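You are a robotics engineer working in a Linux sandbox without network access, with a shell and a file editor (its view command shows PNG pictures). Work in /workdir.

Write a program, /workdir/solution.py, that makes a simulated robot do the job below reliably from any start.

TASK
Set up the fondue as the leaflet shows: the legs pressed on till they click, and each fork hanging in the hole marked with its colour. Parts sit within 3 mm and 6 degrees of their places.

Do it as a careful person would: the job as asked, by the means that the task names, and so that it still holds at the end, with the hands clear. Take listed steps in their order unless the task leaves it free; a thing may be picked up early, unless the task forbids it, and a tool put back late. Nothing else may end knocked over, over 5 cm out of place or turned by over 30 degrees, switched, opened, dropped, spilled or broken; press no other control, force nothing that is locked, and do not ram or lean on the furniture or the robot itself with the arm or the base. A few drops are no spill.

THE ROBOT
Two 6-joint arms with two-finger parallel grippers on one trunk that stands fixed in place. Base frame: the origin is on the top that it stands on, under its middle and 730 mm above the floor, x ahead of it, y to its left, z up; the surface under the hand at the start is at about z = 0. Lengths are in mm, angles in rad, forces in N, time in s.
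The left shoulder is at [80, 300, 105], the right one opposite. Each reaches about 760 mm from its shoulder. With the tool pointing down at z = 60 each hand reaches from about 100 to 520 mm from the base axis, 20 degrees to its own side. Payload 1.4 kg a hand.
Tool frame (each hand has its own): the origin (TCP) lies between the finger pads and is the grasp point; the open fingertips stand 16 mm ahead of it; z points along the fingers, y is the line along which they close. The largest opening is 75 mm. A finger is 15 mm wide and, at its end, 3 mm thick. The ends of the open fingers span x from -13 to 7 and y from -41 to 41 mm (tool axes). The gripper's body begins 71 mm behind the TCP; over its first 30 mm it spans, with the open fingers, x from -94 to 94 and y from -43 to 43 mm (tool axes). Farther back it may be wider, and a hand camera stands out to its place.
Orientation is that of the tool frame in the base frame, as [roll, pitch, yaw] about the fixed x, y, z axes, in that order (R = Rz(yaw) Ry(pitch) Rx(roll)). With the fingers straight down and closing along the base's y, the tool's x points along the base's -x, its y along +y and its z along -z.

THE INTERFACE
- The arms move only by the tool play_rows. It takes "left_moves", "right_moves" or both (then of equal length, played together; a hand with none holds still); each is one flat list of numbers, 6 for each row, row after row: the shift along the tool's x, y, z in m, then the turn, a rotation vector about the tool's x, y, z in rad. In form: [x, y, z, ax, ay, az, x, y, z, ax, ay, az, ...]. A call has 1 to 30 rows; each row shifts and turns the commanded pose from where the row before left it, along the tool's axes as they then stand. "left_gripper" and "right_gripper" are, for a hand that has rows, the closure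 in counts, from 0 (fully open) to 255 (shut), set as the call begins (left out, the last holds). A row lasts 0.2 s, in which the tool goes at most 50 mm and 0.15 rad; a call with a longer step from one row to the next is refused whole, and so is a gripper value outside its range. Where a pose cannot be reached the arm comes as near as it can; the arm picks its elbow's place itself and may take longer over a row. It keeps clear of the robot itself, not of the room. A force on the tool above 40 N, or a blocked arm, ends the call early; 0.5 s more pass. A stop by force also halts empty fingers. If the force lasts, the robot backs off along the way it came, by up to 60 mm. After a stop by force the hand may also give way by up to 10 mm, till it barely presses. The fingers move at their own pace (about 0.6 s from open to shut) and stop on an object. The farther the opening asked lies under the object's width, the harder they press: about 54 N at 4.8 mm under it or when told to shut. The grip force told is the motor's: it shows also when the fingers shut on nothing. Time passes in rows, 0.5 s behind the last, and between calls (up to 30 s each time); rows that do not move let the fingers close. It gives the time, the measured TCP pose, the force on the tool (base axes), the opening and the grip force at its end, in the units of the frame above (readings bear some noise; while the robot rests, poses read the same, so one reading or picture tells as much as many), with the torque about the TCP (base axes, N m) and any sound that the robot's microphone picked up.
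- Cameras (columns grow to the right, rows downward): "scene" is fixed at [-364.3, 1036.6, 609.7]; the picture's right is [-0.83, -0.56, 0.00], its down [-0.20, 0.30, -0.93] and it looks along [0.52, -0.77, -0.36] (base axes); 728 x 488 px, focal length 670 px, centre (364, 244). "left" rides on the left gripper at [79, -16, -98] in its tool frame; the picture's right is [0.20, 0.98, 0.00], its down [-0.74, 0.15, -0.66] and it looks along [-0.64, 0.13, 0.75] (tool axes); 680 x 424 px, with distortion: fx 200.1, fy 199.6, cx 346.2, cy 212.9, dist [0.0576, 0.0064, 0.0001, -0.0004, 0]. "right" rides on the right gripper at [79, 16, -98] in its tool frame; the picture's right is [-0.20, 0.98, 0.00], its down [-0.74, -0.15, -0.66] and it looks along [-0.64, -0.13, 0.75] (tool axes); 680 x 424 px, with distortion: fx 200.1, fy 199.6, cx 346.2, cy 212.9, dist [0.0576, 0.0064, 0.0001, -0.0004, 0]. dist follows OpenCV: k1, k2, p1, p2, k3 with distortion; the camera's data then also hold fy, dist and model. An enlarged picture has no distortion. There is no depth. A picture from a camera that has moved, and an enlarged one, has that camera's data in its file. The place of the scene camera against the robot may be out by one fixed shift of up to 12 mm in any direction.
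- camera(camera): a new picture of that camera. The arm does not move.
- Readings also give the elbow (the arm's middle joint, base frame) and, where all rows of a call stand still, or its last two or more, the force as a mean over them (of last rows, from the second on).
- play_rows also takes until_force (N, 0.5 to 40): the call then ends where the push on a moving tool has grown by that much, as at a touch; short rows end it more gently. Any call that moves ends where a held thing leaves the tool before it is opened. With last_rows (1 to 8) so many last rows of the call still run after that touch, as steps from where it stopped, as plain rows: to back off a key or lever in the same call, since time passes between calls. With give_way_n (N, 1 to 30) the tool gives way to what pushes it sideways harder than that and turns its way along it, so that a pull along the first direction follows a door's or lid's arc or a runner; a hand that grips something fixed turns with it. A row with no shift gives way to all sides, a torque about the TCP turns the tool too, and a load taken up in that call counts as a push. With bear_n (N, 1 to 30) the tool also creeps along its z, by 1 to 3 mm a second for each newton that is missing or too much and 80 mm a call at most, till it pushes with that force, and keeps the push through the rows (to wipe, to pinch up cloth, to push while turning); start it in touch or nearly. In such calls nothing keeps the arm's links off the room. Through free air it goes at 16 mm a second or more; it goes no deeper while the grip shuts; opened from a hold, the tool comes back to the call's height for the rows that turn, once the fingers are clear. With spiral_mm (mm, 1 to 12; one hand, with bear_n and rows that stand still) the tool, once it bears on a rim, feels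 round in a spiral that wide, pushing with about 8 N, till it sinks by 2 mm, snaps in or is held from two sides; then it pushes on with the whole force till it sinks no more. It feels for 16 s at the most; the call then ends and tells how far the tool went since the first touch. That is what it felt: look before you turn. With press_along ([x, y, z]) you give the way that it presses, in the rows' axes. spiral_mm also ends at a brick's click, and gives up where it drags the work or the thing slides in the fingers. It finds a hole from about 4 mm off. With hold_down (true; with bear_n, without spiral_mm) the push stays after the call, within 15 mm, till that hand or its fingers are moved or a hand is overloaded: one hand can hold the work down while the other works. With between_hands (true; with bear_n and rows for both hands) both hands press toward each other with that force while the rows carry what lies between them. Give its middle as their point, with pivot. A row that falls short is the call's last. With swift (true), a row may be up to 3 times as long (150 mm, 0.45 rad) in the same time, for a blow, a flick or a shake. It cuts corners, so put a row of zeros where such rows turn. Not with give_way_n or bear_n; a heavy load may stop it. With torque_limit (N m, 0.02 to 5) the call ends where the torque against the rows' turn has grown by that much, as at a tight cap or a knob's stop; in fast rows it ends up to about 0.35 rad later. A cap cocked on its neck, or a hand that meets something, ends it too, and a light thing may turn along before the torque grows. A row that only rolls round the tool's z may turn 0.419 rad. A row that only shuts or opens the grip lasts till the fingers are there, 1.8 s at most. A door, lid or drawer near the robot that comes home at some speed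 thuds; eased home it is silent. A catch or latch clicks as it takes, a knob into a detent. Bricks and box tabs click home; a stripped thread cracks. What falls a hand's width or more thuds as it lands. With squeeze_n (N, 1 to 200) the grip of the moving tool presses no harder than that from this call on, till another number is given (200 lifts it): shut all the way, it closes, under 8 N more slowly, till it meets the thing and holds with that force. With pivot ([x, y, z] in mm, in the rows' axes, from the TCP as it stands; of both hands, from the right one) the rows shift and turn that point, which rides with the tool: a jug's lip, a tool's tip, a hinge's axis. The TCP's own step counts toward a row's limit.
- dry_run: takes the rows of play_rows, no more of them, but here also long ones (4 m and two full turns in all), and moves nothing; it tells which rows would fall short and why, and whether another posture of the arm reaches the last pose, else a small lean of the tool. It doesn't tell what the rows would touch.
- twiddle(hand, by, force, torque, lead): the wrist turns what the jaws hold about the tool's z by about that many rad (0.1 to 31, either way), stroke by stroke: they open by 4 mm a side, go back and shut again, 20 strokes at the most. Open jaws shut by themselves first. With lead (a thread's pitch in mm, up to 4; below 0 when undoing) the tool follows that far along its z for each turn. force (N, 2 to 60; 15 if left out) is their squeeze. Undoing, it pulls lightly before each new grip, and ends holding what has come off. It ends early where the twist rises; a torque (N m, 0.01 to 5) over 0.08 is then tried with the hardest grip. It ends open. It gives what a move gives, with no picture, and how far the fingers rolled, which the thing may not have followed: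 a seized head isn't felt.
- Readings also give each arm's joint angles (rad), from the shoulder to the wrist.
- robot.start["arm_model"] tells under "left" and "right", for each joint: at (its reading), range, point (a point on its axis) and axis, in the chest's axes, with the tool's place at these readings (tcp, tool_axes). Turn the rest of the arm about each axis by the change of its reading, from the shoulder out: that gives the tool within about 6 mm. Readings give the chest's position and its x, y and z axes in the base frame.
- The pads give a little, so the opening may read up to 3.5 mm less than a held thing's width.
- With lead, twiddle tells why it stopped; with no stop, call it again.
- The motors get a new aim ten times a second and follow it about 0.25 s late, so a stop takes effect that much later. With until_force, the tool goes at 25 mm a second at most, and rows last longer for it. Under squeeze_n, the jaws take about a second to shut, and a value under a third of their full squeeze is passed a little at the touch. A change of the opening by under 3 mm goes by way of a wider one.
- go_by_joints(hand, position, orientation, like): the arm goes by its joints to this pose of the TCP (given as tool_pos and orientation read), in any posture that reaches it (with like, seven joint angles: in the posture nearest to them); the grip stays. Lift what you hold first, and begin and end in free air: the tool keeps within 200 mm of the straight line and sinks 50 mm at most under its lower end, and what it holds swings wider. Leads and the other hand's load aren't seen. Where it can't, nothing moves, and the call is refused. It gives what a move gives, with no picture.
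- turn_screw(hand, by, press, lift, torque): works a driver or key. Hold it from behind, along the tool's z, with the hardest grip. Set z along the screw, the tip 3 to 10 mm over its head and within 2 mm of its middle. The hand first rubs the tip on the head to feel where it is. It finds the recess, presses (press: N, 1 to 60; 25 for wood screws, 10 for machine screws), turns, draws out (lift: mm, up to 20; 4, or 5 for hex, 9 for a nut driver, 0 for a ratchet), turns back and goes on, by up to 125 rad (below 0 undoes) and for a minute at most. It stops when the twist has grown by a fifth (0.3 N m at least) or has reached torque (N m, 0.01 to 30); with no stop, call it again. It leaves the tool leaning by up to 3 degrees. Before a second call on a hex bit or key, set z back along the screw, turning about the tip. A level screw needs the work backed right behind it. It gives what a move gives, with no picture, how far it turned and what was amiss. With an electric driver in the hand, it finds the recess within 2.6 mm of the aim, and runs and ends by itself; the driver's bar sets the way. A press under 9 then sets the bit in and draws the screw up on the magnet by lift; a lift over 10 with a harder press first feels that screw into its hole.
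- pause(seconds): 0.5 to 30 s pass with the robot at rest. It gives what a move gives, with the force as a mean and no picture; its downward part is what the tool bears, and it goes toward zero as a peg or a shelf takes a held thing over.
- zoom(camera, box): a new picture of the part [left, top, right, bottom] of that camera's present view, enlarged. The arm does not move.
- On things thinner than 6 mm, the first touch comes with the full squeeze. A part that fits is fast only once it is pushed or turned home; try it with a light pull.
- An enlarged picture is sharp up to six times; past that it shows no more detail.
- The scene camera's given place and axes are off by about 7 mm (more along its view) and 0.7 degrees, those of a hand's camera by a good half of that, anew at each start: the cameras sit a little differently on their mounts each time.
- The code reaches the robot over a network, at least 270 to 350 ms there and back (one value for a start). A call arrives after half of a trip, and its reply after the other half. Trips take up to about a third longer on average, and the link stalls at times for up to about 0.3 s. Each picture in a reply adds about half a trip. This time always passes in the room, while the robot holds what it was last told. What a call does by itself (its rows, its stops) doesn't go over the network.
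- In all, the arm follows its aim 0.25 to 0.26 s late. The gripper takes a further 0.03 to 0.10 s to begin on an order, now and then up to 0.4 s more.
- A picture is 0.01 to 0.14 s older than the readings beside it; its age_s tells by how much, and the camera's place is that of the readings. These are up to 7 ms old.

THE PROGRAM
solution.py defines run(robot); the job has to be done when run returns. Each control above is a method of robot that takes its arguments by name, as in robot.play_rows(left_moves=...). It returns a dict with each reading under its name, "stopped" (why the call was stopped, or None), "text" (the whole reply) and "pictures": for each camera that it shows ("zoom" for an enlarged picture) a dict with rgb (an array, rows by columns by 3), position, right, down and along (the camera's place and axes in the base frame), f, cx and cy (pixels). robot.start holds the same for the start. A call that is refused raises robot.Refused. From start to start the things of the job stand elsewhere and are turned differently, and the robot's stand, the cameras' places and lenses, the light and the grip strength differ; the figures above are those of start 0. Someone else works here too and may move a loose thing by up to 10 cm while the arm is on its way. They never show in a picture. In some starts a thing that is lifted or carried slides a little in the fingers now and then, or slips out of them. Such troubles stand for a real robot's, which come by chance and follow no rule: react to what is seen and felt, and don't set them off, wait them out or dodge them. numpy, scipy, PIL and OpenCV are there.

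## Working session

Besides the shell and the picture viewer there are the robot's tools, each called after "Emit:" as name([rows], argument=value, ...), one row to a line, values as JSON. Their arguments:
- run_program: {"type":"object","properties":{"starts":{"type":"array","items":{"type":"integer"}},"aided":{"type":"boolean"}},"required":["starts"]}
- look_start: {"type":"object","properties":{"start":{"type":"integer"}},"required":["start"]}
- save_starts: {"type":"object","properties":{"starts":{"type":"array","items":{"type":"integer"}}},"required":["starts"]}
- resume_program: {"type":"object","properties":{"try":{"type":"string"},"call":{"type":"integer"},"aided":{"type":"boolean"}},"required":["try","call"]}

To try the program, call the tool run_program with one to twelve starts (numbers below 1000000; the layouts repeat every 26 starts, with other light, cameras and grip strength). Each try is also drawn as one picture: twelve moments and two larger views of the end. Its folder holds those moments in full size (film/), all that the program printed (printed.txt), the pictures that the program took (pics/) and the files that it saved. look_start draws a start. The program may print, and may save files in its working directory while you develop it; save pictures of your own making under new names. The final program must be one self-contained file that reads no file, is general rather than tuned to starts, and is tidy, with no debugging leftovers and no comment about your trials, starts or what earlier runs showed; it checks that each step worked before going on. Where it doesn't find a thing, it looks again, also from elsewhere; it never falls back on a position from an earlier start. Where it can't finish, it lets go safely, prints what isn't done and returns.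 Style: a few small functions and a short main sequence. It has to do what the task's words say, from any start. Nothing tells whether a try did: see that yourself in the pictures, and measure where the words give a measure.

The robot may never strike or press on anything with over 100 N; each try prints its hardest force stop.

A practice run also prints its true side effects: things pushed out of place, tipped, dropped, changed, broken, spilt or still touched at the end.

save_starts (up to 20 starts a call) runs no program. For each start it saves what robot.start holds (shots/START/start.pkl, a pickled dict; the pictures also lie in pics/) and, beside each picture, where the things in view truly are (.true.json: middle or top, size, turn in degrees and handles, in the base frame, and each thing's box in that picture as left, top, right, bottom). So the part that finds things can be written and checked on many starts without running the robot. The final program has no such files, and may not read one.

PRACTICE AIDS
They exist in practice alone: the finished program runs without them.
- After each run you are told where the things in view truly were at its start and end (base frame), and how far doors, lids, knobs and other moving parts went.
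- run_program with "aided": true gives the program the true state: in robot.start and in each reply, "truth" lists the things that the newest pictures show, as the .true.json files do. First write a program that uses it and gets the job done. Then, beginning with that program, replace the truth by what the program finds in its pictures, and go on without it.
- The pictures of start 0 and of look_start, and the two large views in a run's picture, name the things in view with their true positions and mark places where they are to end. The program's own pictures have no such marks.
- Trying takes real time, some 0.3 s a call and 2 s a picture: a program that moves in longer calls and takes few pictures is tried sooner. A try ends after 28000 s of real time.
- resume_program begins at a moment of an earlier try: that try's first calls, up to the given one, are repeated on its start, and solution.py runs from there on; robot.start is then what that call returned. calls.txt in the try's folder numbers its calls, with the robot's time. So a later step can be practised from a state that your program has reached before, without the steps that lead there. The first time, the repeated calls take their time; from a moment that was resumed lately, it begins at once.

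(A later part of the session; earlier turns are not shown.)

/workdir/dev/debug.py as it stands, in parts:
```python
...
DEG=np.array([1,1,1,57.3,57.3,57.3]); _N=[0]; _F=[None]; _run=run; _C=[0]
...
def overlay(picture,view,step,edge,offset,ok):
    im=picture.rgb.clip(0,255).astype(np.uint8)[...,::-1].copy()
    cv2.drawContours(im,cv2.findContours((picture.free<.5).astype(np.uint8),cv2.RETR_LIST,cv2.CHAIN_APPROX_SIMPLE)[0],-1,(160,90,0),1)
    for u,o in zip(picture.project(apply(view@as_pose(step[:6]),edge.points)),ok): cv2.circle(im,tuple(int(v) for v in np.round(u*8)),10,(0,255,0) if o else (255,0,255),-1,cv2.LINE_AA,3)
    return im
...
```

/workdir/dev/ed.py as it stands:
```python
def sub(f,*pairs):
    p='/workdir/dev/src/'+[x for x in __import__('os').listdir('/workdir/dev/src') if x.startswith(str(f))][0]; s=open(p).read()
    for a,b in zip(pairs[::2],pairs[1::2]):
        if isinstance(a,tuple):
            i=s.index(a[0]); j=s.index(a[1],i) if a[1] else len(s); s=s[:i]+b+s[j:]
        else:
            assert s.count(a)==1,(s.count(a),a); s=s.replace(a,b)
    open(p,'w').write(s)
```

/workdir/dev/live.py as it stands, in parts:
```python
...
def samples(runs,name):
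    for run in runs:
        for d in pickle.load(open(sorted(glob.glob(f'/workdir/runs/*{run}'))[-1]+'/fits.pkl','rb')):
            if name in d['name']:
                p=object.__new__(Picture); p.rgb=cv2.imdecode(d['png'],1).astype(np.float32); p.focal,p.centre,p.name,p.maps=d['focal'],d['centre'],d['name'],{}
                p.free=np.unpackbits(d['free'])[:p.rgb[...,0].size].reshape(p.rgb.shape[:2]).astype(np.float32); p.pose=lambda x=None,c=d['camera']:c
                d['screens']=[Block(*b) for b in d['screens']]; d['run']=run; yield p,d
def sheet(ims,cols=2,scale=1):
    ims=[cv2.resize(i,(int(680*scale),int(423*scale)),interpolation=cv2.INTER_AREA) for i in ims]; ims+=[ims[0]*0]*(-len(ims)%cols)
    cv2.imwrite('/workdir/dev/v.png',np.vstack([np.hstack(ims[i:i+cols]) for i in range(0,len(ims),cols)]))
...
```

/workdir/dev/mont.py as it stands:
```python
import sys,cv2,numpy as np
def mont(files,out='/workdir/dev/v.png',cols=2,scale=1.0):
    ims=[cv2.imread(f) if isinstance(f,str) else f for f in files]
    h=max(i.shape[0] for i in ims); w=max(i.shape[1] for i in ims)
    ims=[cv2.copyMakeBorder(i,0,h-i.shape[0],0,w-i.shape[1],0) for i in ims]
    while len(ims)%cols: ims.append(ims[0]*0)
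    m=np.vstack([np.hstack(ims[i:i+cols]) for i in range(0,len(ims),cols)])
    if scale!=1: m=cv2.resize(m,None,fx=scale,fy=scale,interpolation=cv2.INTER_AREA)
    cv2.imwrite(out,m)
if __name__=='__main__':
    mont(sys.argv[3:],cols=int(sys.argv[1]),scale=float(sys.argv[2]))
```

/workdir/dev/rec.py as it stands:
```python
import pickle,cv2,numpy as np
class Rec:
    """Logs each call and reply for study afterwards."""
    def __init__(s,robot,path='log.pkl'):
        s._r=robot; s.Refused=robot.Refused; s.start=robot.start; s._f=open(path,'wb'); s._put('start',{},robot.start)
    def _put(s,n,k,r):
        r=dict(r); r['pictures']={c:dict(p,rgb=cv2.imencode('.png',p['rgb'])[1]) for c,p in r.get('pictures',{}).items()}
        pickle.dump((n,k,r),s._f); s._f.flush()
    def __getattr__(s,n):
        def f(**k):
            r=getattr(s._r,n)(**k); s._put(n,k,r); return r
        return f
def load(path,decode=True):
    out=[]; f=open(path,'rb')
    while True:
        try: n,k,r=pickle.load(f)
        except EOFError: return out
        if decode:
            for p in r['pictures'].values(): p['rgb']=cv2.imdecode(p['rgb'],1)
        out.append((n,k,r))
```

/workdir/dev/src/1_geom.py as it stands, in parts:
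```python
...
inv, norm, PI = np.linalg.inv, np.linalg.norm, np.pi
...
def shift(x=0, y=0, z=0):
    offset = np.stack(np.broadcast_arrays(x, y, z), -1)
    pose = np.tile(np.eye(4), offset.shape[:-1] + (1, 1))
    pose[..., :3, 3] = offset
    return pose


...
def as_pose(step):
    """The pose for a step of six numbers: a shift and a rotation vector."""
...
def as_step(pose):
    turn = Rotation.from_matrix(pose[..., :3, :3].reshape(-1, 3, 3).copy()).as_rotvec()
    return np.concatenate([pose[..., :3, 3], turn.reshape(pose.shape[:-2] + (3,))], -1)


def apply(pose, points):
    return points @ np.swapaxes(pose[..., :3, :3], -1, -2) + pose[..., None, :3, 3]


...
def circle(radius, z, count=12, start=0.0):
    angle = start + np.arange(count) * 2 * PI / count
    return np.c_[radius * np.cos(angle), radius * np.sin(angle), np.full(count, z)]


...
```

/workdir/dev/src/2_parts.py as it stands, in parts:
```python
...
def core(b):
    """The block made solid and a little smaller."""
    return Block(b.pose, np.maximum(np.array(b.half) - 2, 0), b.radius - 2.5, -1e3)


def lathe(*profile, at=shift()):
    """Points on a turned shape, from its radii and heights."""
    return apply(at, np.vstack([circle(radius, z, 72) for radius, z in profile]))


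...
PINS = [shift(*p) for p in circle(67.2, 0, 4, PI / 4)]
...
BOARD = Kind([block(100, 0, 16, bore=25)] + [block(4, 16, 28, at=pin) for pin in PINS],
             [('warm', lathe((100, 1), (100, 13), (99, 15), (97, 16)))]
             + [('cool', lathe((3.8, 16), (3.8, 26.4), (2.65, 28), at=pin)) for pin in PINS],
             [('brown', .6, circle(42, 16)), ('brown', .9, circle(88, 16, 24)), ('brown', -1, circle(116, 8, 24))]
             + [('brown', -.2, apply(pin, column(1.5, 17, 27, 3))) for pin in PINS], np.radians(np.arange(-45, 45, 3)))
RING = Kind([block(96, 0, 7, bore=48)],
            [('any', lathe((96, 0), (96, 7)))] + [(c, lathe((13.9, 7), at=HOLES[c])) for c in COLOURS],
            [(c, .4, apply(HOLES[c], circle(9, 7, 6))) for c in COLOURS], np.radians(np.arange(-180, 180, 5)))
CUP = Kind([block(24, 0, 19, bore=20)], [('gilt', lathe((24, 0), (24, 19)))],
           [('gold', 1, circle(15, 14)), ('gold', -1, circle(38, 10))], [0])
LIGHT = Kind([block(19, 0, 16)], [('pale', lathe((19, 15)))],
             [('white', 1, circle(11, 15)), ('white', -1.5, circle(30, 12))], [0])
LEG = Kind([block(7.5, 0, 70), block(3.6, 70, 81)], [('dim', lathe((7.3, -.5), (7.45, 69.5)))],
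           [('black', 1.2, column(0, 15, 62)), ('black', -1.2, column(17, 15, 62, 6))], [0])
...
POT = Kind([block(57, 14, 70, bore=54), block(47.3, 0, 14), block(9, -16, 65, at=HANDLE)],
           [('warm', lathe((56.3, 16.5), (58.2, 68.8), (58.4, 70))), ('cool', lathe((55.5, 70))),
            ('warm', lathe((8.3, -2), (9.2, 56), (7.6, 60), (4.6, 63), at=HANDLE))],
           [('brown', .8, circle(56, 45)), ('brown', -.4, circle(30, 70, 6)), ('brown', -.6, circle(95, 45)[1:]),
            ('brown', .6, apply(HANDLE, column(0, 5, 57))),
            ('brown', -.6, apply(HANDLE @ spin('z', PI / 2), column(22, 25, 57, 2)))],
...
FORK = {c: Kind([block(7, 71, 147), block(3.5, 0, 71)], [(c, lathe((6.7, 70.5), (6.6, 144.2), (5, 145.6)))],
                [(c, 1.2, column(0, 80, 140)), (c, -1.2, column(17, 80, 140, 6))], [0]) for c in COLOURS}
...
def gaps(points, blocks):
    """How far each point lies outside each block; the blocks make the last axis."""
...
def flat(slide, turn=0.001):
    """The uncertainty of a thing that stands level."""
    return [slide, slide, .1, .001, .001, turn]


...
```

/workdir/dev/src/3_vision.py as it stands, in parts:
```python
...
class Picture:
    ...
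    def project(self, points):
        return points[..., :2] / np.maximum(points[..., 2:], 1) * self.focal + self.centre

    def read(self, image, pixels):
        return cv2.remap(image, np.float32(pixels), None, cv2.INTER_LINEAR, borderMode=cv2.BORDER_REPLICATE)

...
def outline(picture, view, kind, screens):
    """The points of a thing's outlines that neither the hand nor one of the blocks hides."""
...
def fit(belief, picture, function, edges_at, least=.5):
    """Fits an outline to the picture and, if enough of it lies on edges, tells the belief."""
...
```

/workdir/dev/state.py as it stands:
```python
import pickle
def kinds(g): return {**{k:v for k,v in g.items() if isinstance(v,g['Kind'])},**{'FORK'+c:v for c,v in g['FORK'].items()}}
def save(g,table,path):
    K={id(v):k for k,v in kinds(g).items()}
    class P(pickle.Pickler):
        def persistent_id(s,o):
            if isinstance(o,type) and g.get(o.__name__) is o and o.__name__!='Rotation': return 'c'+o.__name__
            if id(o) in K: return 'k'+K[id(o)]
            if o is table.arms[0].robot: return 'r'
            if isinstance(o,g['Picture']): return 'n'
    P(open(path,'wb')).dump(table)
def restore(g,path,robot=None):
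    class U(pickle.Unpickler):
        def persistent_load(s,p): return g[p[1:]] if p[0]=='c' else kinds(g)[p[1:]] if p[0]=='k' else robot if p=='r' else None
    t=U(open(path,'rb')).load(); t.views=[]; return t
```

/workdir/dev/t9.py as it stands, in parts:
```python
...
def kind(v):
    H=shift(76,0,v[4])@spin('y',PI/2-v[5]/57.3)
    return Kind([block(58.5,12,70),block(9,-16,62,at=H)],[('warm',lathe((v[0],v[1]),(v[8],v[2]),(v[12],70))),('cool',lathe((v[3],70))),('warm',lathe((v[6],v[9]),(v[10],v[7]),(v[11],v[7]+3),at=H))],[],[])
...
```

```bash
cd /workdir/runs; grep -h -E "spot board|board (OK|BAD)|TROUBLE" 022_start50/debug.txt | cut -c1-150 | head -12; for s in 39 48; do echo $s; grep -h -E "spot board|board (OK|BAD)|TROUBLE" 022_start$s/debug.txt | cut -c1-150 | head -7; done; grep -c -E "SHORT|UNSEEN" 022_*/debug.txt | tr '\n' ' '; for s in 28 31 33 35 39 41 48 51 34 44; do echo $s $(grep -E "^ grip" 022_start$s/debug.txt | sed 's/np.int64//g' | tr -d '\n' | cut -c1-200); done; grep " grip" 022_start32/debug.txt | head -20 | tr -d '\n'
```

```text
spot board [256. 116.] 0 +++++++
spot board [260. 120.] 0 +++++++
   fit 5 c62 board OK n250 s0.56 u3 [ 1.4 -0.3  3.1  0.2 -0.3 -0.1  0.1] 2.5px/mm
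   fit 6 c63 board BAD n25 s0.32 u1 [ 0.   0.   0.3  0.1 -0.1  0.1  0.3] 4.8px/mm
   fit 8 c68 board BAD n256 s0.48 u1 [ 0.   0.1  0.6  0.1 -0.   0.1  0.1] 2.8px/mm
TROUBLE the board is not where it was
   fit 10 c75 board OK n256 s0.57 u2 [-0.8  0.6  0.9  0.1 -0.   0.1  0.1] 2.7px/mm
   fit 11 c76 board OK n24 s0.79 u6 [ 0.2 -0.   0.3  0.1 -0.  -0.4  0.1] 4.8px/mm
   fit 13 c79 board BAD n257 s0.49 u1 [ 0.6 -0.2 -0.   0.  -0.  -0.   0. ] 2.8px/mm
TROUBLE the board is not where it was
   fit 15 c86 board OK n256 s0.58 u0 [ 0.2  0.2  0.2  0.  -0.1 -0.   0. ] 2.7px/mm
   fit 16 c87 board OK n24 s0.71 u3 [ 0.1 -0.   0.4  0.1 -0.  -0.2  0.2] 4.8px/mm
39
spot board [284. -20.] 0 +++++++
spot board [312.   8.] -6 +++++++
   fit 5 c62 board OK n266 s0.52 u3 [ 0.9  1.1  1.9  0.4 -0.3 -0.2  0.1] 2.5px/mm
   fit 6 c63 board BAD n18 s0.06 u0 [0. 0. 0. 0. 0. 0. 0.] 4.9px/mm
   fit 8 c66 board BAD n262 s0.47 u1 [ 0.3 -0.3 -0.1  0.1 -0.1  0.1  0.1] 2.6px/mm
TROUBLE the board is not where it was
   fit 10 c73 board OK n262 s0.52 u1 [ 0.4  0.1  0.2  0.1 -0.1 -0.   0. ] 2.6px/mm
48
spot board [260.  -4.] 0 ++++++++
spot board [268.  12.] 3 ++++++++
   fit 5 c61 board OK n271 s0.55 u0 [ 1.   0.7 -0.2  0.1 -0.1  0.3 -0.1] 2.5px/mm
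   fit 6 c62 board BAD n33 s0.33 u4 [ 0.   0.   0.4  0.2 -0.1  0.1  0.4] 4.8px/mm
   fit 8 c66 board BAD n267 s0.49 u1 [ 0.3 -0.3  0.1  0.1 -0.  -0.1 -0. ] 2.7px/mm
TROUBLE the board is not where it was
   fit 10 c73 board OK n267 s0.54 u0 [-0.2  0.2 -0.   0.  -0.  -0.1 -0. ] 2.6px/mm
022_start28/debug.txt:0 022_start31/debug.txt:0 022_start32/debug.txt:0 022_start33/debug.txt:0 022_start34/debug.txt:0 022_start35/debug.txt:0 022_start39/debug.txt:0 022_start41/debug.txt:0 022_start44/debug.txt:0 022_start48/debug.txt:0 022_start50/debug.txt:0 022_start51/debug.txt:0 28 grip left (6, 45) cost 3.09 grip right (3, 1) cost 5.93
31 grip right (6, 11) cost 3.14 grip left (6, 34) cost 3.20 grip right (5, 2) cost 5.58
33 grip left (7, 40) cost 3.41 grip right (6, 18) cost 3.46 grip right (6, 7) cost 4.84
35 grip left (6, 31) cost 3.23 grip left (6, 39) cost 3.30 grip left (6, 26) cost 3.42 grip left (6, 44) cost 3.48 grip right (7, 17) cost 3.53 grip left (6, 21) cost 3.65 grip left (6, 0) cost 3.73 gri
39 grip right (6, 11) cost 3.14 grip right (4, 47) cost 5.20
41 grip right (6, 25) cost 3.80 grip right (6, 14) cost 4.79
48 grip right (6, 11) cost 3.06 grip right (5, 1) cost 4.78
51 grip right (4, 5) cost 5.92 grip right (5, 0) cost 4.73
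34 grip right (6, 5) cost 3.11 grip left (6, 37) cost 4.78
44 grip left (6, 43) cost 3.04 grip right (6, 2) cost 4.80
 grip left (6, 45) cost 2.98 grip left (8, 38) cost 6.01 grip right (4, 19) cost 6.37 grip right (4, 12) cost 6.61 grip left (8, 39) cost 7.07 grip right (3, 18) cost 7.16 grip left (9, 42) cost 7.58 grip left (4, 20) cost 8.41 grip right (3, 19) cost 8.56 grip left (9, 41) cost 8.65 grip right (4, 11) cost 9.38 grip left (9, 40) cost 9.53 grip right (2, 19) cost 9.82 grip left (9, 43) cost 10.16 grip right (4, 20) cost 10.57 grip right (3, 20) cost 12.92 grip right (2, 20) cost 13.95 grip left (0, 0) cost infTROUBLE no grip suits it grip left (8, 38) cost 6.01
```

```bash
cd /workdir/dev; python3 - <<'E'
from mont import mont
R='/workdir/runs/022_start'
mont([R+'50/fits/8.jpg',R+'39/fits/8.jpg',R+'48/fits/8.jpg',R+'39/fits/6.jpg'],cols=2,scale=1)
E
```

```text
(no output)
```

View /workdir/dev/v.png

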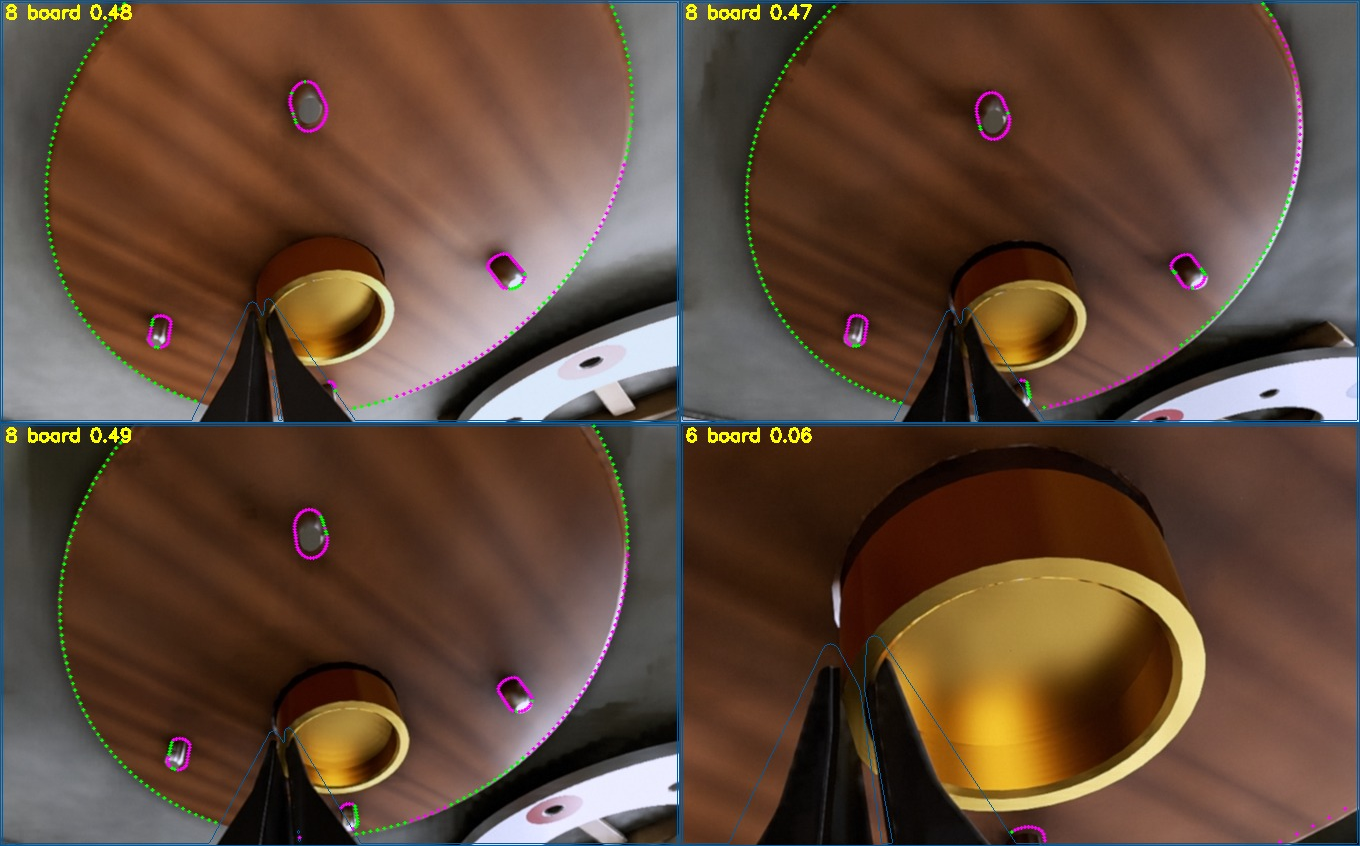

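```bash
cd /workdir/dev; cat harvest.py | head -30; cat t13.py | head -30; (python3 harvest.py 022_start50 022_start39 022_start48 022_start28 022_start31 & python3 harvest.py 022_start33 022_start35 022_start41 022_start51 022_start34; wait) 2>&1 | tail -3
```

```text
"""harvest RUN...: replays tries and stores every close fit (picture, predicted view, covariance, result, screens)."""
import sys,os,glob,tempfile,pickle,cv2,numpy as np; sys.path.insert(0,'/workdir/dev')
from rec import load
for run in sys.argv[1:]:
    r=sorted(glob.glob('/workdir/runs/*'+run))[-1]; L=load(r+'/log.pkl'); it=iter(L[1:]); out=[]
    class Fake:
        start=L[0][2]; Refused=KeyError
        def __getattr__(s,n):
            def f(**k):
                m,_,rep=next(it); assert m==n,(m,n); return rep
            return f
    g={'__name__':'x'}; os.chdir(tempfile.mkdtemp()); exec(open(r+'/solution.py').read(),g); old=g['Table'].observe
    def observe(t,p,thing,*a,**k):
        f=lambda x: np.linalg.inv(p.pose(x))@thing.pose(x); v0,_,cov=t.belief.predict(f); ok=old(t,p,thing,*a,**k)
        if p not in t.views and ok is not None:
            out.append(dict(n=g['_N'][0],name=thing.name,png=cv2.imencode('.png',p.rgb.clip(0,255).round().astype(np.uint8))[1],free=np.packbits(p.free>0),focal=p.focal,centre=p.centre,before=v0,cov=cov,view=f(t.belief.x),camera=p.pose(),ok=ok,held=p.arm.held is thing,screens=[tuple(b) for b in t.blocks([thing])]))
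        return ok
    g['Table'].observe=observe; g['run'](Fake()); pickle.dump(out,open(r+'/fits.pkl','wb')); os.chdir('/workdir/dev'); print(run,len(out))
from live import *
def refine(S,kind,v,sig):
    V=[d['view'].copy() for p,d in S]; v=np.array(v,float); n=len(v)
    for it,reach in enumerate((6,4,4,3,3,3)):
        H=np.eye(n)*1.; g=np.zeros(n); keep=[]; sup=[]; ims=[]
        for i,(p,d) in enumerate(S):
            K=kind(v,d); e=outline(p,V[i],K,d['screens']); px=p.project(apply(V[i]@as_pose(1e-5*np.eye(7,6,-1)),e.points)); off,found=nearest_edges(p,px[0],e,reach)
            Jp=((px[1:]-px[0])*e.normals).sum(-1).T/1e-5
            def supp(K): 
                P=[p.project(apply(V[i],pts)) for _,pts in K.outlines]; P0=[p.project(apply(V[i],pts)) for _,pts in kind(v,d).outlines]; out=[]
                for l,nn,u in zip(e.line,e.normals,px[0]):
                    h=cv2.convexHull(P0[l].astype(np.float32),returnPoints=False).ravel(); h=h[np.argsort(-(P0[l][h]@nn))[:2]]; t=(P0[l][h]-u)@(nn[::-1]*[1,-1]); w=np.clip(t[1]/(t[1]-t[0]+1e-9),0,1); out.append((w*P[l][h[0]]+(1-w)*P[l][h[1]])@nn)
                return np.array(out)
            s0=supp(K); Js=np.array([(supp(kind(v+.01*np.eye(n)[k],d))-s0)/.01 for k in range(n)]).T
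            w=(found/(1+(2*off/reach)**2)/1.5)**2; W=np.diag(1/np.square(sig(d))); r0=as_step(inv(V[i])@d['before'])
            A=Jp.T*w@Jp+W; B=Jp.T*w@Js; a=Jp.T*w@off+W@r0; H+=Js.T*w@Js-B.T@inv(A)@B; g+=Js.T*w@off-B.T@inv(A)@a; keep.append((A,B,a))
            ok=found&(abs(off)<1); sup.append(ok.mean()); ims.append(overlay(p,V[i],np.zeros(6),e,off,ok))
        x=np.linalg.solve(H,g); v=v+x; V=[T@as_pose(inv(A)@(a-B@x)) for T,(A,B,a) in zip(V,keep)]
        print(np.round(v,2).tolist(),'%.2f %.2f'%(np.mean(sup),np.min(sup)))
    for h in (0,1): print('held',h,np.mean([as_step(inv(d['before'])@T)*DEG for T,(p,d) in zip(V,S) if d['held']==h],0))
    return [ims[i] for i in np.argsort(sup)[[0,5]]]
R=['018_start%d'%i for i in (26,28,29)]
def pick(name):
    S=list(samples(R,name)); return [s for s,b in zip(S[1:],S) if s[1]['held']!=b[1]['held']]
sig=lambda d:[2,2,3,.02,.02,.01] if d['held'] else [1,1,.7,.008,.008,.01]
a=refine(pick('fork'),lambda v,d:Kind([],[(d['name'].split()[0],lathe((v[0],v[1]),(v[2],v[3]),(v[4],v[5])))],[],[]),[7,71,7,143,5.5,146],sig)
b=refine(pick('leg'),lambda v,d:Kind([],[('dim',lathe((v[0],v[1]),(v[2],v[3])))],[],[]),[7.5,0,7.5,70],sig)
sheet(a+b)
022_start51 29
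real 18s cpu 99s
022_start34 31
```

```bash
cd /workdir/dev; cat > bench.py <<'E'
import live; from live import *
class B1:
    def __init__(s,view,cov): s.view,s.cov=view,cov
    def predict(s,f): return s.view,np.eye(6),s.cov
    def update(s,sl,c,step,after): s.view=s.view@as_pose(step); s.cov=after
last={}
def rep(picture,view,step,edge,offset,ok,support,surprise,good,scale): last.update(a=(picture,view,step,edge,offset,ok),support=support,surprise=surprise,view=view@as_pose(step[:6]))
live.REPORT=rep
def one(p,d,kind,view=None,cov=None):
    view=d['before'] if view is None else view; b=B1(view,d['cov'] if cov is None else cov); last.clear()
    scr=d['screens']+[core(k._replace(pose=d['camera']@view@k.pose)) for k in kind.blocks]
    return fit(b,p,None,lambda v:outline(p,v,kind,scr)),dict(last)
def bench(S,kind,sig,far=25,label=''):
    rng=np.random.default_rng(1); sup=[];dev=[];fal=[];out=[]
    for p,d in S:
        ok,r=one(p,d,kind)
        if ok is None: continue
        sup.append(r['support']); out.append((r['support'],d['run'],d['n'],r['a']))
        ok2,r2=one(p,d,kind,r['view']@as_pose(rng.normal(size=6)*sig),d['cov']+np.diag(np.square(sig)))
        if ok2 is not None: dev.append(abs(as_step(inv(r['view'])@r2['view']))*DEG)
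        a=rng.uniform(0,7); ok3,r3=one(p,d,kind,r['view']@shift(far*np.cos(a),far*np.sin(a)))
        if ok3 is not None: fal.append(r3['support'])
    f=lambda v,q:np.round(np.percentile(v,q,axis=0),2).tolist()
    print(label,len(sup),'support',f(sup,[0,5,25,50]),'false',f(fal,[50,90,100]),'dev75',f(dev,75),'dev95',f(dev,95))
    return sorted(out,key=lambda o:o[0])
def show(out,n=4,**k): print([o[:3] for o in out[:n]]); sheet([overlay(*o[3]) for o in out[:n]],**k)
RUNS=[r.split('/')[-2] for r in sorted(glob.glob('/workdir/runs/*/fits.pkl'))]
E
cat > b1.py <<'E'
from bench import *
S=[(p,d) for p,d in samples(RUNS,'board') if p.focal<450][::3]
def mk(mix):
    def contrast(inner, outer, tones):
        change = (inner - outer) / (inner + outer + 30) * 2
        return (change * tones).sum(-1)+abs(change).sum(-1) * np.where(tones.any(-1),mix,.1)
    return contrast
for mix in (0,.05,.1,.2):
    live.contrast=mk(mix); o=bench(S,BOARD,np.array(flat(3,.05)),label=str(mix))
E
time python3 b1.py
```

```text
0 36 support [0.48, 0.51, 0.63, 0.73] false [0.02, 0.05, 0.08] dev75 [0.23, 0.22, 0.17, 0.13, 0.1, 0.95] dev95 [0.89, 0.79, 0.33, 0.3, 0.2, 3.32]
0.05 36 support [0.49, 0.58, 0.68, 0.77] false [0.06, 0.09, 0.13] dev75 [0.19, 0.19, 0.12, 0.14, 0.07, 0.63] dev95 [0.46, 0.51, 0.24, 0.26, 0.15, 3.03]
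0.1 36 support [0.52, 0.58, 0.7, 0.78] false [0.09, 0.14, 0.2] dev75 [0.22, 0.19, 0.13, 0.16, 0.06, 0.69] dev95 [0.56, 0.54, 0.27, 0.34, 0.18, 2.97]
0.2 36 support [0.52, 0.61, 0.76, 0.81] false [0.16, 0.23, 0.28] dev75 [0.23, 0.2, 0.15, 0.16, 0.07, 0.75] dev95 [0.52, 0.62, 0.26, 0.37, 0.18, 4.02]
real	0m33.292s
user	1m3.643s
sys	0m0.375s
```

```bash
cd /workdir/dev; cat > b2.py <<'E'
from bench import *
S=[(p,d) for p,d in samples(RUNS,'board') if p.focal<450][::4]
ims=[]
for p,d in S:
    for pin in PINS:
        T=d['view']@pin; c=p.project(apply(T,np.array([[0,0,22.]])))[0]; s=p.focal/T[2,3]
        if not ((c>20)&(c<[660,400])).all() or p.free[int(c[1]),int(c[0])]<.5 or gaps(apply(d['camera']@T,np.array([[0,0,40.]])),d['screens']).min()<0: continue
        k=4.4/s; M=np.array([[k,0,56-k*c[0]],[0,k,56-k*c[1]]]); im=cv2.warpAffine(p.rgb.clip(0,255).astype(np.uint8)[...,::-1].copy(),M,(112,112),flags=cv2.INTER_CUBIC)
        h=cv2.convexHull(np.float32(p.project(apply(T,lathe((3.8, 16), (3.8, 26.4), (2.65, 28))))))[:,0]
        for u in h[::6]: cv2.circle(im,tuple(int(v) for v in (k*(u-c)+56).round()),0,(0,255,0),-1)
        ims.append(im)
ims=ims[:60]; ims+=[ims[0]*0]*(-len(ims)%12); cv2.imwrite('v.png',np.vstack([np.hstack(ims[i:i+12]) for i in range(0,len(ims),12)]))
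E
python3 b2.py
```

```text
(no output)
```

View /workdir/dev/v.png

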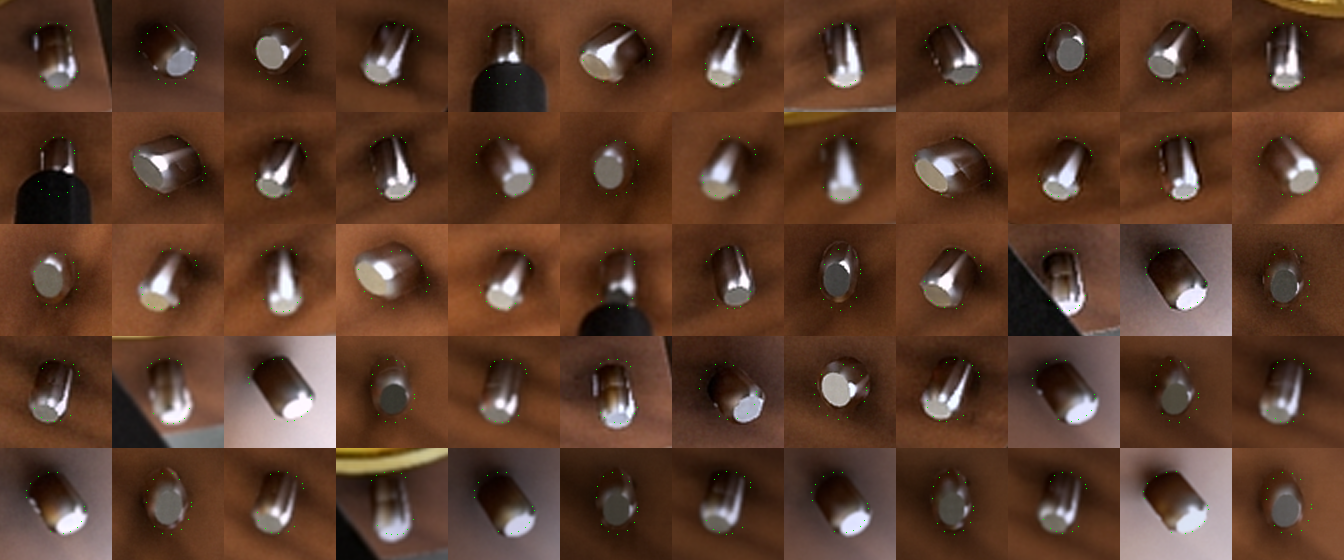

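```bash
cd /workdir/dev; cat > b1.py <<'E'
from bench import *
S=[(p,d) for p,d in samples(RUNS,'board') if p.focal<450][::2]
def mk(mix):
    def contrast(inner, outer, tones):
        change = (inner - outer) / (inner + outer + 30) * 2
        return (change * tones).sum(-1)+abs(change).sum(-1) * np.where(tones.any(-1),mix,.1)
    return contrast
rim=BOARD.outlines[:1]; top=[('cool',lathe((2.65,28),at=p)) for p in PINS]; body=BOARD.outlines[1:]; anyb=[('any',p) for _,p in body]
V={'top':rim+top,'top+body':rim+top+body,'top+any':rim+top+anyb}
mix=float(sys.argv[1]); live.contrast=mk(mix)
for k,v in V.items(): o=bench(S,BOARD._replace(outlines=v),np.array(flat(3,.05)),label=k+str(mix))
E
export OMP_NUM_THREADS=1 OPENBLAS_NUM_THREADS=1; python3 b1.py 0 & python3 b1.py .06; wait
```

```text
top0.06 54 support [0.59, 0.67, 0.79, 0.85] false [0.06, 0.1, 0.19] dev75 [0.17, 0.14, 0.14, 0.18, 0.08, 1.04] dev95 [0.48, 0.58, 0.31, 0.32, 0.17, 4.35]
top+body0.06 54 support [0.45, 0.49, 0.63, 0.7] false [0.06, 0.11, 0.17] dev75 [0.23, 0.14, 0.14, 0.15, 0.08, 0.59] dev95 [0.64, 0.59, 0.23, 0.27, 0.13, 1.9]
top+any0.06 54 support [0.51, 0.57, 0.65, 0.74] false [0.05, 0.08, 0.15] dev75 [0.21, 0.15, 0.14, 0.13, 0.08, 0.59] dev95 [0.64, 0.58, 0.22, 0.31, 0.14, 3.57]
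top0.0 54 support [0.53, 0.62, 0.7, 0.8] false [0.03, 0.06, 0.09] dev75 [0.16, 0.16, 0.14, 0.13, 0.09, 1.12] dev95 [0.61, 0.54, 0.24, 0.36, 0.18, 4.24]
top+body0.0 54 support [0.31, 0.43, 0.56, 0.69] false [0.03, 0.06, 0.08] dev75 [0.25, 0.18, 0.13, 0.12, 0.08, 0.52] dev95 [0.6, 0.35, 0.22, 0.22, 0.17, 2.33]
top+any0.0 54 support [0.46, 0.52, 0.62, 0.71] false [0.03, 0.06, 0.12] dev75 [0.21, 0.19, 0.12, 0.11, 0.07, 0.63] dev95 [0.64, 0.66, 0.28, 0.27, 0.2, 3.07]
```

```bash
cd /workdir/dev; sed -i "s/samples(RUNS,'board') if p.focal<450\]\[::2\]/samples([r for r in RUNS if r>'022'],'board') if p.focal<400]/" b1.py; sed -i "s/^V={/V={'body':rim+body,/" b1.py; export OMP_NUM_THREADS=1 OPENBLAS_NUM_THREADS=1; python3 b1.py 0 & python3 b1.py .06; wait
```

```text
body0.0 41 support [0.39, 0.48, 0.52, 0.58] false [0.02, 0.05, 0.08] dev75 [0.56, 0.32, 0.18, 0.22, 0.08, 0.5] dev95 [1.04, 0.59, 0.34, 0.33, 0.14, 0.97]
top0.0 41 support [0.55, 0.61, 0.65, 0.72] false [0.03, 0.06, 0.09] dev75 [0.34, 0.2, 0.17, 0.24, 0.1, 0.72] dev95 [0.68, 0.6, 0.27, 0.5, 0.21, 0.99]
top+body0.0 41 support [0.31, 0.44, 0.48, 0.54] false [0.02, 0.06, 0.08] dev75 [0.41, 0.15, 0.17, 0.17, 0.08, 0.61] dev95 [0.81, 0.6, 0.34, 0.24, 0.22, 1.56]
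top+any0.0 41 support [0.51, 0.53, 0.56, 0.61] false [0.02, 0.05, 0.09] dev75 [0.25, 0.16, 0.15, 0.15, 0.08, 0.52] dev95 [0.81, 0.53, 0.19, 0.36, 0.22, 0.9]
body0.06 41 support [0.49, 0.5, 0.61, 0.66] false [0.03, 0.09, 0.13] dev75 [0.27, 0.16, 0.14, 0.19, 0.07, 0.52] dev95 [0.89, 0.55, 0.2, 0.35, 0.2, 1.33]
top0.06 41 support [0.53, 0.65, 0.75, 0.81] false [0.05, 0.08, 0.15] dev75 [0.25, 0.16, 0.14, 0.23, 0.09, 0.44] dev95 [0.51, 0.66, 0.34, 0.43, 0.16, 0.92]
top+body0.06 41 support [0.45, 0.48, 0.54, 0.61] false [0.03, 0.06, 0.12] dev75 [0.37, 0.2, 0.13, 0.18, 0.08, 0.43] dev95 [0.62, 0.48, 0.3, 0.38, 0.15, 0.95]
top+any0.06 41 support [0.51, 0.55, 0.62, 0.68] false [0.04, 0.08, 0.12] dev75 [0.24, 0.17, 0.16, 0.17, 0.07, 0.53] dev95 [0.71, 0.6, 0.28, 0.33, 0.12, 0.94]
```

```bash
cd /workdir/dev; cat > b3.py <<'E'
exec(open('b1.py').read().split('for k,v')[0])
rng=np.random.default_rng(0); sig=np.array(flat(3,.05))
for k in sys.argv[2:]:
    rows=[]
    for p,d in S:
        y=[as_step(inv(d['view'])@one(p,d,BOARD._replace(outlines=V[k]),d['view']@as_pose(rng.normal(size=6)*sig),d['cov']+np.diag(sig**2))[1]['view'])[5]*57.3 for _ in range(3)]
        rows.append(y)
    rows=np.array(rows); print(k,'spread',np.percentile(np.ptp(rows,axis=1),[50,75,90,100]).round(2).tolist(),'median',np.median(rows,1))
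E
export OMP_NUM_THREADS=1 OPENBLAS_NUM_THREADS=1; python3 b3.py .06 top body & python3 b3.py .06 top+any; wait
```

```text
top+any spread [0.2, 0.37, 0.53, 2.09] median [ 0.8  0.8  0.4 -0.6 -0.4 -0.2  0.5  0.   0.4  0.6  0.4  0.2 -2.  -1.1 -1.3 -1.   0.1 -0.2  0.1 -0.3  0.2  0.3  0.2  0.6  1.  -0.1 -0.6 -0.1 -0.2 -0.   0.7  0.3  0.6  0.6  0.7  0.8  0.9  0.8 -0.2 -0.3 -0.3]
top spread [0.27, 0.46, 0.61, 1.56] median [ 1.   0.9  0.6 -0.5 -0.4 -0.1  0.5  0.4  0.2  0.4  0.4  0.3 -1.6 -0.9 -0.9 -0.8  0.1  0.1  0.6 -0.1  0.3  0.4  0.2  0.4  1.6  0.1 -0.3  0.1  0.1 -0.1  0.5  0.2  0.4  0.6  0.7  0.5  0.8  0.7  0.2 -0.3 -0.1]
body spread [0.75, 1.71, 2.76, 8.54] median [ 0.2  0.4  0.5 -0.5 -0.5 -0.2  0.4  0.2  0.   0.1  0.3  0.  -1.9 -1.8 -0.   0.2  0.2  0.4 -0.5 -0.1 -0.1 -1.7 -0.2  0.1  0.   0.1 -0.6 -0.  -0.5 -0.6  0.3 -1.1 -0.6  0.3  0.4  0.   0.6  0.3 -0.2 -0.1  0. ]
```

```bash
cd /workdir/dev; python3 - <<'E'
from ed import sub
sub(2,"             + [('cool', lathe((3.8, 16), (3.8, 26.4), (2.65, 28), at=pin)) for pin in PINS],",
"             + [('any', lathe((3.8, 16), (3.8, 26.4), (2.65, 28), at=pin)) for pin in PINS]\n             + [('cool', lathe((2.65, 28), at=pin)) for pin in PINS],")
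sub(3,"with no tone, any difference counts","any other difference counts a little",
"return np.where(tones.any(-1), (change * tones).sum(-1), abs(change).sum(-1) * .1)","return (change * tones).sum(-1) + abs(change).sum(-1) * np.where(tones.any(-1), .025 * np.ptp(tones, axis=-1), .1)")
E
cat > b4.py <<'E'
from bench import *
K={'cup':CUP,'light':LIGHT,'leg':LEG,'ring':RING,'pot':POT,'blue':FORK['blue'],'red':FORK['red'],'yellow':FORK['yellow'],'board':BOARD}
for n in sys.argv[1:]:
    S=list(samples(RUNS,n)); S=S[::len(S)//40+1]; o=bench(S,K[n],np.array(flat(3,.02)),label=n); print('   ',[(round(float(a[0]),2),a[1][-7:],a[2],len(a[3][5])) for a in o[:5]])
E
export OMP_NUM_THREADS=1 OPENBLAS_NUM_THREADS=1; python3 b4.py cup light leg ring board & python3 b4.py pot blue red yellow; wait; cat all3.sh; head -c 1500 t3.py
```

```text
pot 21 support [0.03, 0.24, 0.4, 0.55] false [0.09, 0.15, 0.87] dev75 [3.07, 2.62, 0.32, 0.42, 0.17, 0.88] dev95 [3.62, 3.53, 0.91, 0.67, 0.32, 1.9]
    [(0.03, '_start4', 123, 317), (0.24, '_start4', 109, 310), (0.32, 'start29', 102, 286), (0.37, 'start26', 103, 349), (0.38, 'start28', 102, 282)]
blue 29 support [0.9, 0.92, 0.96, 0.99] false [0.23, 0.56, 1.0] dev75 [0.5, 0.26, 0.25, 0.12, 0.2, 1.16] dev95 [0.89, 0.37, 0.57, 0.31, 0.45, 2.14]
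    [(0.9, 'start26', 128, 115), (0.91, 'start29', 111, 115), (0.92, 'start29', 110, 115), (0.92, 'start28', 109, 79), (0.95, 'start28', 127, 114)]
red 22 support [0.89, 0.92, 0.97, 0.98] false [0.1, 0.22, 0.97] dev75 [0.33, 0.25, 0.18, 0.12, 0.18, 1.21] dev95 [0.93, 1.57, 0.33, 0.53, 0.29, 2.31]
    [(0.89, 'start28', 146, 80), (0.92, 'start26', 180, 115), (0.93, 'start29', 161, 115), (0.93, 'start28', 155, 105), (0.95, 'start29', 150, 79)]
yellow 22 support [0.91, 0.91, 0.97, 0.99] false [0.17, 0.72, 0.82] dev75 [0.67, 0.47, 0.23, 0.16, 0.33, 1.18] dev95 [1.88, 0.64, 0.8, 0.29, 0.84, 2.31]
    [(0.91, 'start26', 160, 115), (0.91, 'start29', 140, 115), (0.94, 'start28', 137, 115), (0.96, 'start29', 139, 98), (0.96, 'start28', 141, 78)]
cup 34 support [0.92, 0.95, 0.98, 0.99] false [0.17, 0.51, 1.0] dev75 [0.1, 0.08, 0.17, 0.1, 0.11, 1.18] dev95 [0.3, 0.3, 0.45, 0.19, 0.21, 2.0]
    [(0.92, 'start28', 22, 48), (0.95, 'start31', 25, 59), (0.96, 'start33', 21, 46), (0.96, 'start50', 17, 69), (0.97, 'start51', 4, 67)]
light 34 support [0.45, 0.72, 0.9, 0.96] false [0.0, 0.03, 0.06] dev75 [0.23, 0.14, 0.33, 0.13, 0.15, 1.03] dev95 [0.54, 0.53, 0.53, 0.19, 0.37, 2.1]
    [(0.45, 'start39', 18, 78), (0.69, 'start26', 17, 54), (0.74, 'start48', 20, 78), (0.76, 'start35', 19, 78), (0.79, 'start28', 17, 78)]
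leg 39 support [0.54, 0.68, 0.85, 0.94] false [0.04, 0.57, 0.76] dev75 [0.84, 0.24, 0.35, 0.1, 0.21, 1.17] dev95 [3.33, 0.77, 0.67, 0.26, 0.69, 2.07]
    [(0.54, 'start28', 55, 83), (0.67, 'start28', 31, 66), (0.68, 'start28', 28, 81), (0.7, 'start28', 60, 61), (0.72, 'start26', 42, 65)]
ring 32 support [0.23, 0.48, 0.83, 0.9] false [0.06, 0.09, 0.14] dev75 [0.05, 0.06, 0.11, 0.07, 0.04, 0.06] dev95 [0.37, 0.18, 0.23, 0.15, 0.07, 0.1]
    [(0.23, 'start28', 148, 13), (0.35, '_start4', 113, 141), (0.59, 'start29', 106, 70), (0.6, 'start29', 100, 127), (0.66, '_start4', 107, 146)]
board 37 support [0.52, 0.59, 0.66, 0.75] false [0.03, 0.07, 0.08] dev75 [0.22, 0.24, 0.13, 0.14, 0.06, 0.64] dev95 [0.9, 0.67, 0.23, 0.25, 0.14, 1.39]
    [(0.52, 'start50', 23, 311), (0.58, 'start50', 13, 311), (0.59, 'start48', 16, 303), (0.59, 'start39', 15, 295), (0.6, 'start35', 8, 310)]
export OMP_NUM_THREADS=1 OPENBLAS_NUM_THREADS=1
(python3 t3.py 26 27 28 29 30 31 32 33 > /tmp/a.txt 2>&1 &  python3 t3.py 34 35 36 37 40 41 49 51 > /tmp/b.txt 2>&1; wait); cat /tmp/a.txt /tmp/b.txt
import glob,sys,time
exec(''.join(open(f).read() for f in sorted(glob.glob('src/[1-6]_*.py'))))
from rec import load; from common import truth
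np.set_printoptions(precision=1,suppress=True,linewidth=200)
def offline(path):
    L=load(path)
    class R: start=L[0][2]
    table=Table(R); Arm.play=lambda *a,**k:None; tr={}
    def survey(turn=0):
        if turn: raise Trouble('resurvey')
        for n,k,r in L:
            if 't' in r: last=r
            for t in r.get('truth',[]):
                if 'centre' in t: tr[(t['name'],tuple(t['centre']))]=t
            if n=='zoom' and k['box'][:3]==[0,0,680]:
                a=table.arms[k['camera']=='right']; a.take(last); table.views.append(Picture(a,r['pictures']['zoom']))
            if len(table.views)==12: break
    table.survey=survey; return table,tr
if __name__=='__main__':
  for s in [int(a) for a in sys.argv[1:]]:
    out=[]; t0=time.time()
    def DEBUG(*a): out.append('%.1f'%a[2] if a[0]=='candidate' else a[1][:5]+a[4]+' ')
    table,tr=offline(sorted(glob.glob(f'../runs/*_start{s}/log.pkl'))[-1])
    try: find_kit(table)
    except Trouble as e: out.append('TROUBLE')
    E=[]
    for t in table.things:
        c=(t.pose()@shift({'pot':40.5,'leaflet':96}.get(t.name,0)))[:2,3]; C=[x for x in list(tr.values())+truth(s%26) if x['name'].split()[-1]==t.name.split()[-1]]
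        if C: x=min(C,key=lambda x:norm(x['centre'][:2]-c)); E.append((t,c,np.array(x['centre'][:2]),x['yaw']))
    M=cv2.estimateAffinePartial2D(np.array([e
```

```bash
cd /workdir/dev; cat > b5.py <<'E'
from bench import *
S=list(samples(RUNS,'pot'))
for p,d in S: d['cov']=d['cov']+np.diag(np.square([3,3,4,.04,.04,.04]))
o=bench(S,POT,np.array(flat(3,.02)))
o2=bench(list(samples(['022_start39'],'light')),LIGHT,np.array(flat(3,.02)))
o3=bench(list(samples(['018_start28'],'leg')),LEG,np.array(flat(3,.02)))
show(o[:4]+o2[:1]+o3[:1],6,cols=3,scale=.66)
E
python3 b5.py
```

```text
 42 support [0.06, 0.6, 0.8, 0.86] false [0.32, 0.7, 0.9] dev75 [0.16, 0.16, 0.12, 0.09, 0.08, 0.46] dev95 [1.28, 0.59, 0.38, 0.16, 0.14, 2.01]
 10 support [0.45, 0.58, 0.81, 0.94] false [0.0, 0.02, 0.03] dev75 [0.21, 0.11, 0.35, 0.13, 0.3, 1.37] dev95 [1.11, 0.18, 0.46, 0.17, 0.55, 2.18]
 28 support [0.53, 0.68, 0.71, 0.75] false [0.02, 0.19, 0.69] dev75 [2.75, 0.55, 0.33, 0.12, 0.47, 1.19] dev95 [3.64, 0.76, 0.61, 0.26, 0.65, 2.21]
[(0.05612244897959184, '018_start4', 124), (0.39263803680981596, '018_start4', 123), (0.6019736842105263, '018_start4', 112), (0.6258278145695364, '018_start4', 115), (0.44871794871794873, '022_start39', 18), (0.5301204819277109, '018_start28', 55)]
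```

View /workdir/dev/v.png

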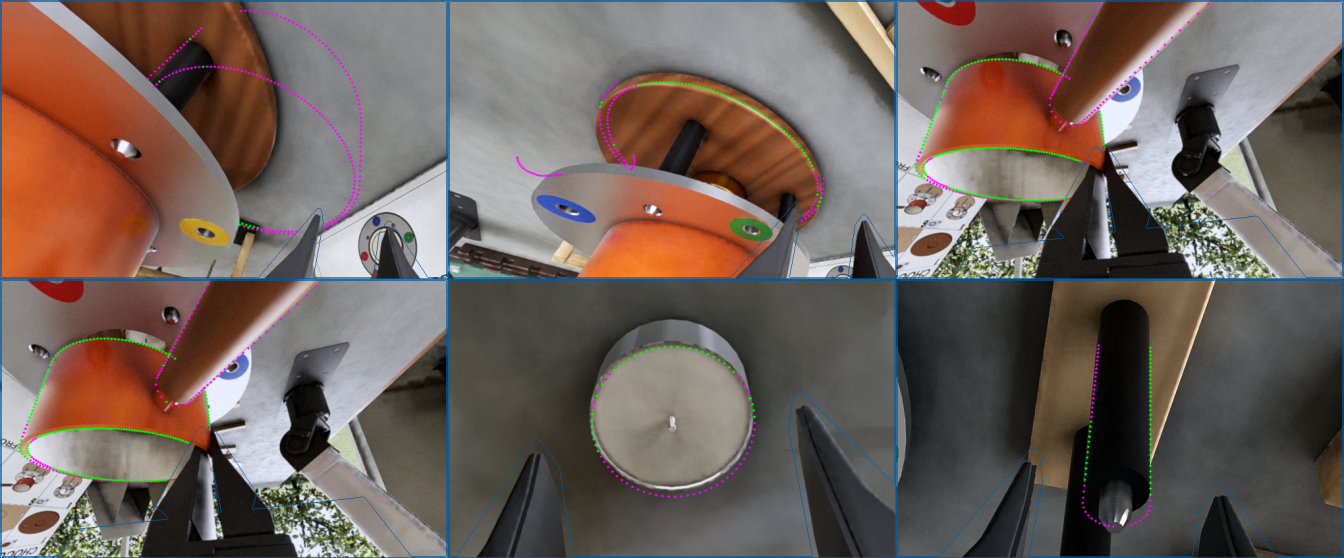

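```bash
cd /workdir/runs; sed -n '/== tea light/,$p' 022_start39/debug.txt | grep -v -E "settle|route|board" | cut -c1-130 | head -20; grep -v -E "settle|route|board" 018_start28/debug.txt | grep -B4 -A9 "fit 55 " | cut -c1-130
```

```text
== tea light
 grip right (4, 47) cost 5.20
   fit 17 c89 tea light OK n78 s0.76 u1 [ 0.4 -1.2  0.2 -0.   0.2  0.   0.2] 6.1px/mm
   fit 18 c92 tea light OK n78 s0.73 u10 [-2.1 -0.  -0.3 -0.   0.4  0.  -0.2] 6.5px/mm
   fit 19 c95 tea light OK n78 s0.77 u5 [ 0.1 -0.2 -0.5  0.   0.2  0.1 -1.4] 7.4px/mm
 at grasp [ 1.2 -0.1 -0.   0.   0.1 -0. ]
 opening 36.0
   fit 20 c98 tea light OK n55 s0.93 u10 [-0.  -0.4 -0.5  0.5  2.3  0.1 -1.3] 7.6px/mm
   fit 21 c103 cup OK n27 s1.00 u3 [ 1.1  1.4  0.6 -0.4  0.1 -0.2  0.3] 6.0px/mm
   fit 22 c104 cup OK n22 s1.00 u0 [ 0.1  0.  -0.   0.   0.1  0.   0.1] 6.1px/mm
   fit 23 c104 tea light OK n53 s0.92 u10 [-0.3  0.2  0.3 -0.2 -1.  -0.   1.6] 7.5px/mm
 hover [ 0.9  3.3 24.5 -0.2 -1.  -0.1]
   fit 24 c106 cup OK n46 s0.98 u5 [-0.8  0.4  0.8  0.   0.   0.1  0.4] 6.3px/mm
   fit 25 c107 cup OK n22 s1.00 u0 [ 0.   0.1 -0.  -0.  -0.   0.1  0. ] 6.3px/mm
   fit 26 c107 tea light OK n53 s0.94 u3 [-0.1 -0.   0.1 -0.2 -0.4 -0.   0.9] 7.5px/mm
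 hover [-0.9  0.7 15.  -0.3 -0.5 -0.4]
   fit 27 c110 cup OK n30 s1.00 u2 [-0.2 -0.4  0.   0.   0.   0.1  0.1] 6.4px/mm
   fit 28 c111 cup OK n23 s1.00 u0 [ 0.  -0.1 -0.   0.   0.   0.1  0.1] 6.4px/mm
   fit 29 c111 tea light OK n53 s0.98 u1 [-0.  -0.1  0.  -0.2 -0.2 -0.   0.5] 7.5px/mm
 hover [ 0.6 -0.8 13.5 -0.2 -0.1 -0.3]
#### job 4 call 180 t 333.8
== leg
 grip left (4, 0) cost 1.87
   fit 54 c185 leg OK n84 s0.71 u1 [ 0.3  0.3 -0.2 -0.4 -0.1  0.  -0.4] 5.2px/mm
   fit 55 c188 leg OK n86 s0.72 u6 [ 0.5 -1.7 -0.1 -0.3  0.3 -0.1 -0.2] 6.3px/mm
   fit 56 c191 leg OK n86 s0.76 u1 [-0.2 -0.2 -0.4 -0.1  0.4 -0.  -0.4] 6.1px/mm
 at grasp [ 1.1 -0.5 -0.9  0.1 -0.  -0. ]
 opening 13.7
   fit 57 c194 leg OK n63 s0.71 u11 [ 0.3  0.6  1.1 -0.1  1.8 -0.  -0.8] 5.1px/mm
   fit 60 c200 leg OK n63 s0.67 u2 [-0.1 -0.3  0.1 -0.2 -0.1 -0.   0.1] 5.3px/mm
 hover [-0.1  1.8 27.  -0.2  0.   0.2]
   fit 63 c204 leg OK n64 s0.66 u1 [-0.1 -0.2 -0.  -0.2 -0.1 -0.   0. ] 5.4px/mm
 hover [-0.8 -0.  15.9 -0.3  0.1 -0.1]
 down to 7 [ 1.1 -0.1  6.1  0.1 -0.2  0.1] F [-0.4  0.7 -0.3]
```

```bash
cd /workdir/dev; python3 - <<'E'
from bench import *
S=[(p,d) for p,d in samples(['022_start39','022_start48','022_start33'],'light')]
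ims=[]
for p,d in [S[i] for i in (2,3,6,9,12,16,22,25)]:
    c=p.project(apply(d['view'],np.array([[0,0,12.]])))[0]; k=6*d['view'][2,3]/p.focal; M=np.array([[k,0,165-k*c[0]],[0,k,165-k*c[1]]])
    im=cv2.warpAffine(p.rgb.clip(0,255).astype(np.uint8)[...,::-1].copy(),M,(330,330),flags=cv2.INTER_CUBIC)
    for u in p.project(apply(d['view'],circle(19,15,36))): cv2.circle(im,tuple(int(v) for v in (k*(u-c)+165).round()),1,(0,255,0),-1)
    ims.append(im)
cv2.imwrite('v.png',np.vstack([np.hstack(ims[:4]),np.hstack(ims[4:])]))
E
```

```text
Traceback (most recent call last):
  File "<stdin>", line 4, in <module>
IndexError: list index out of range
```

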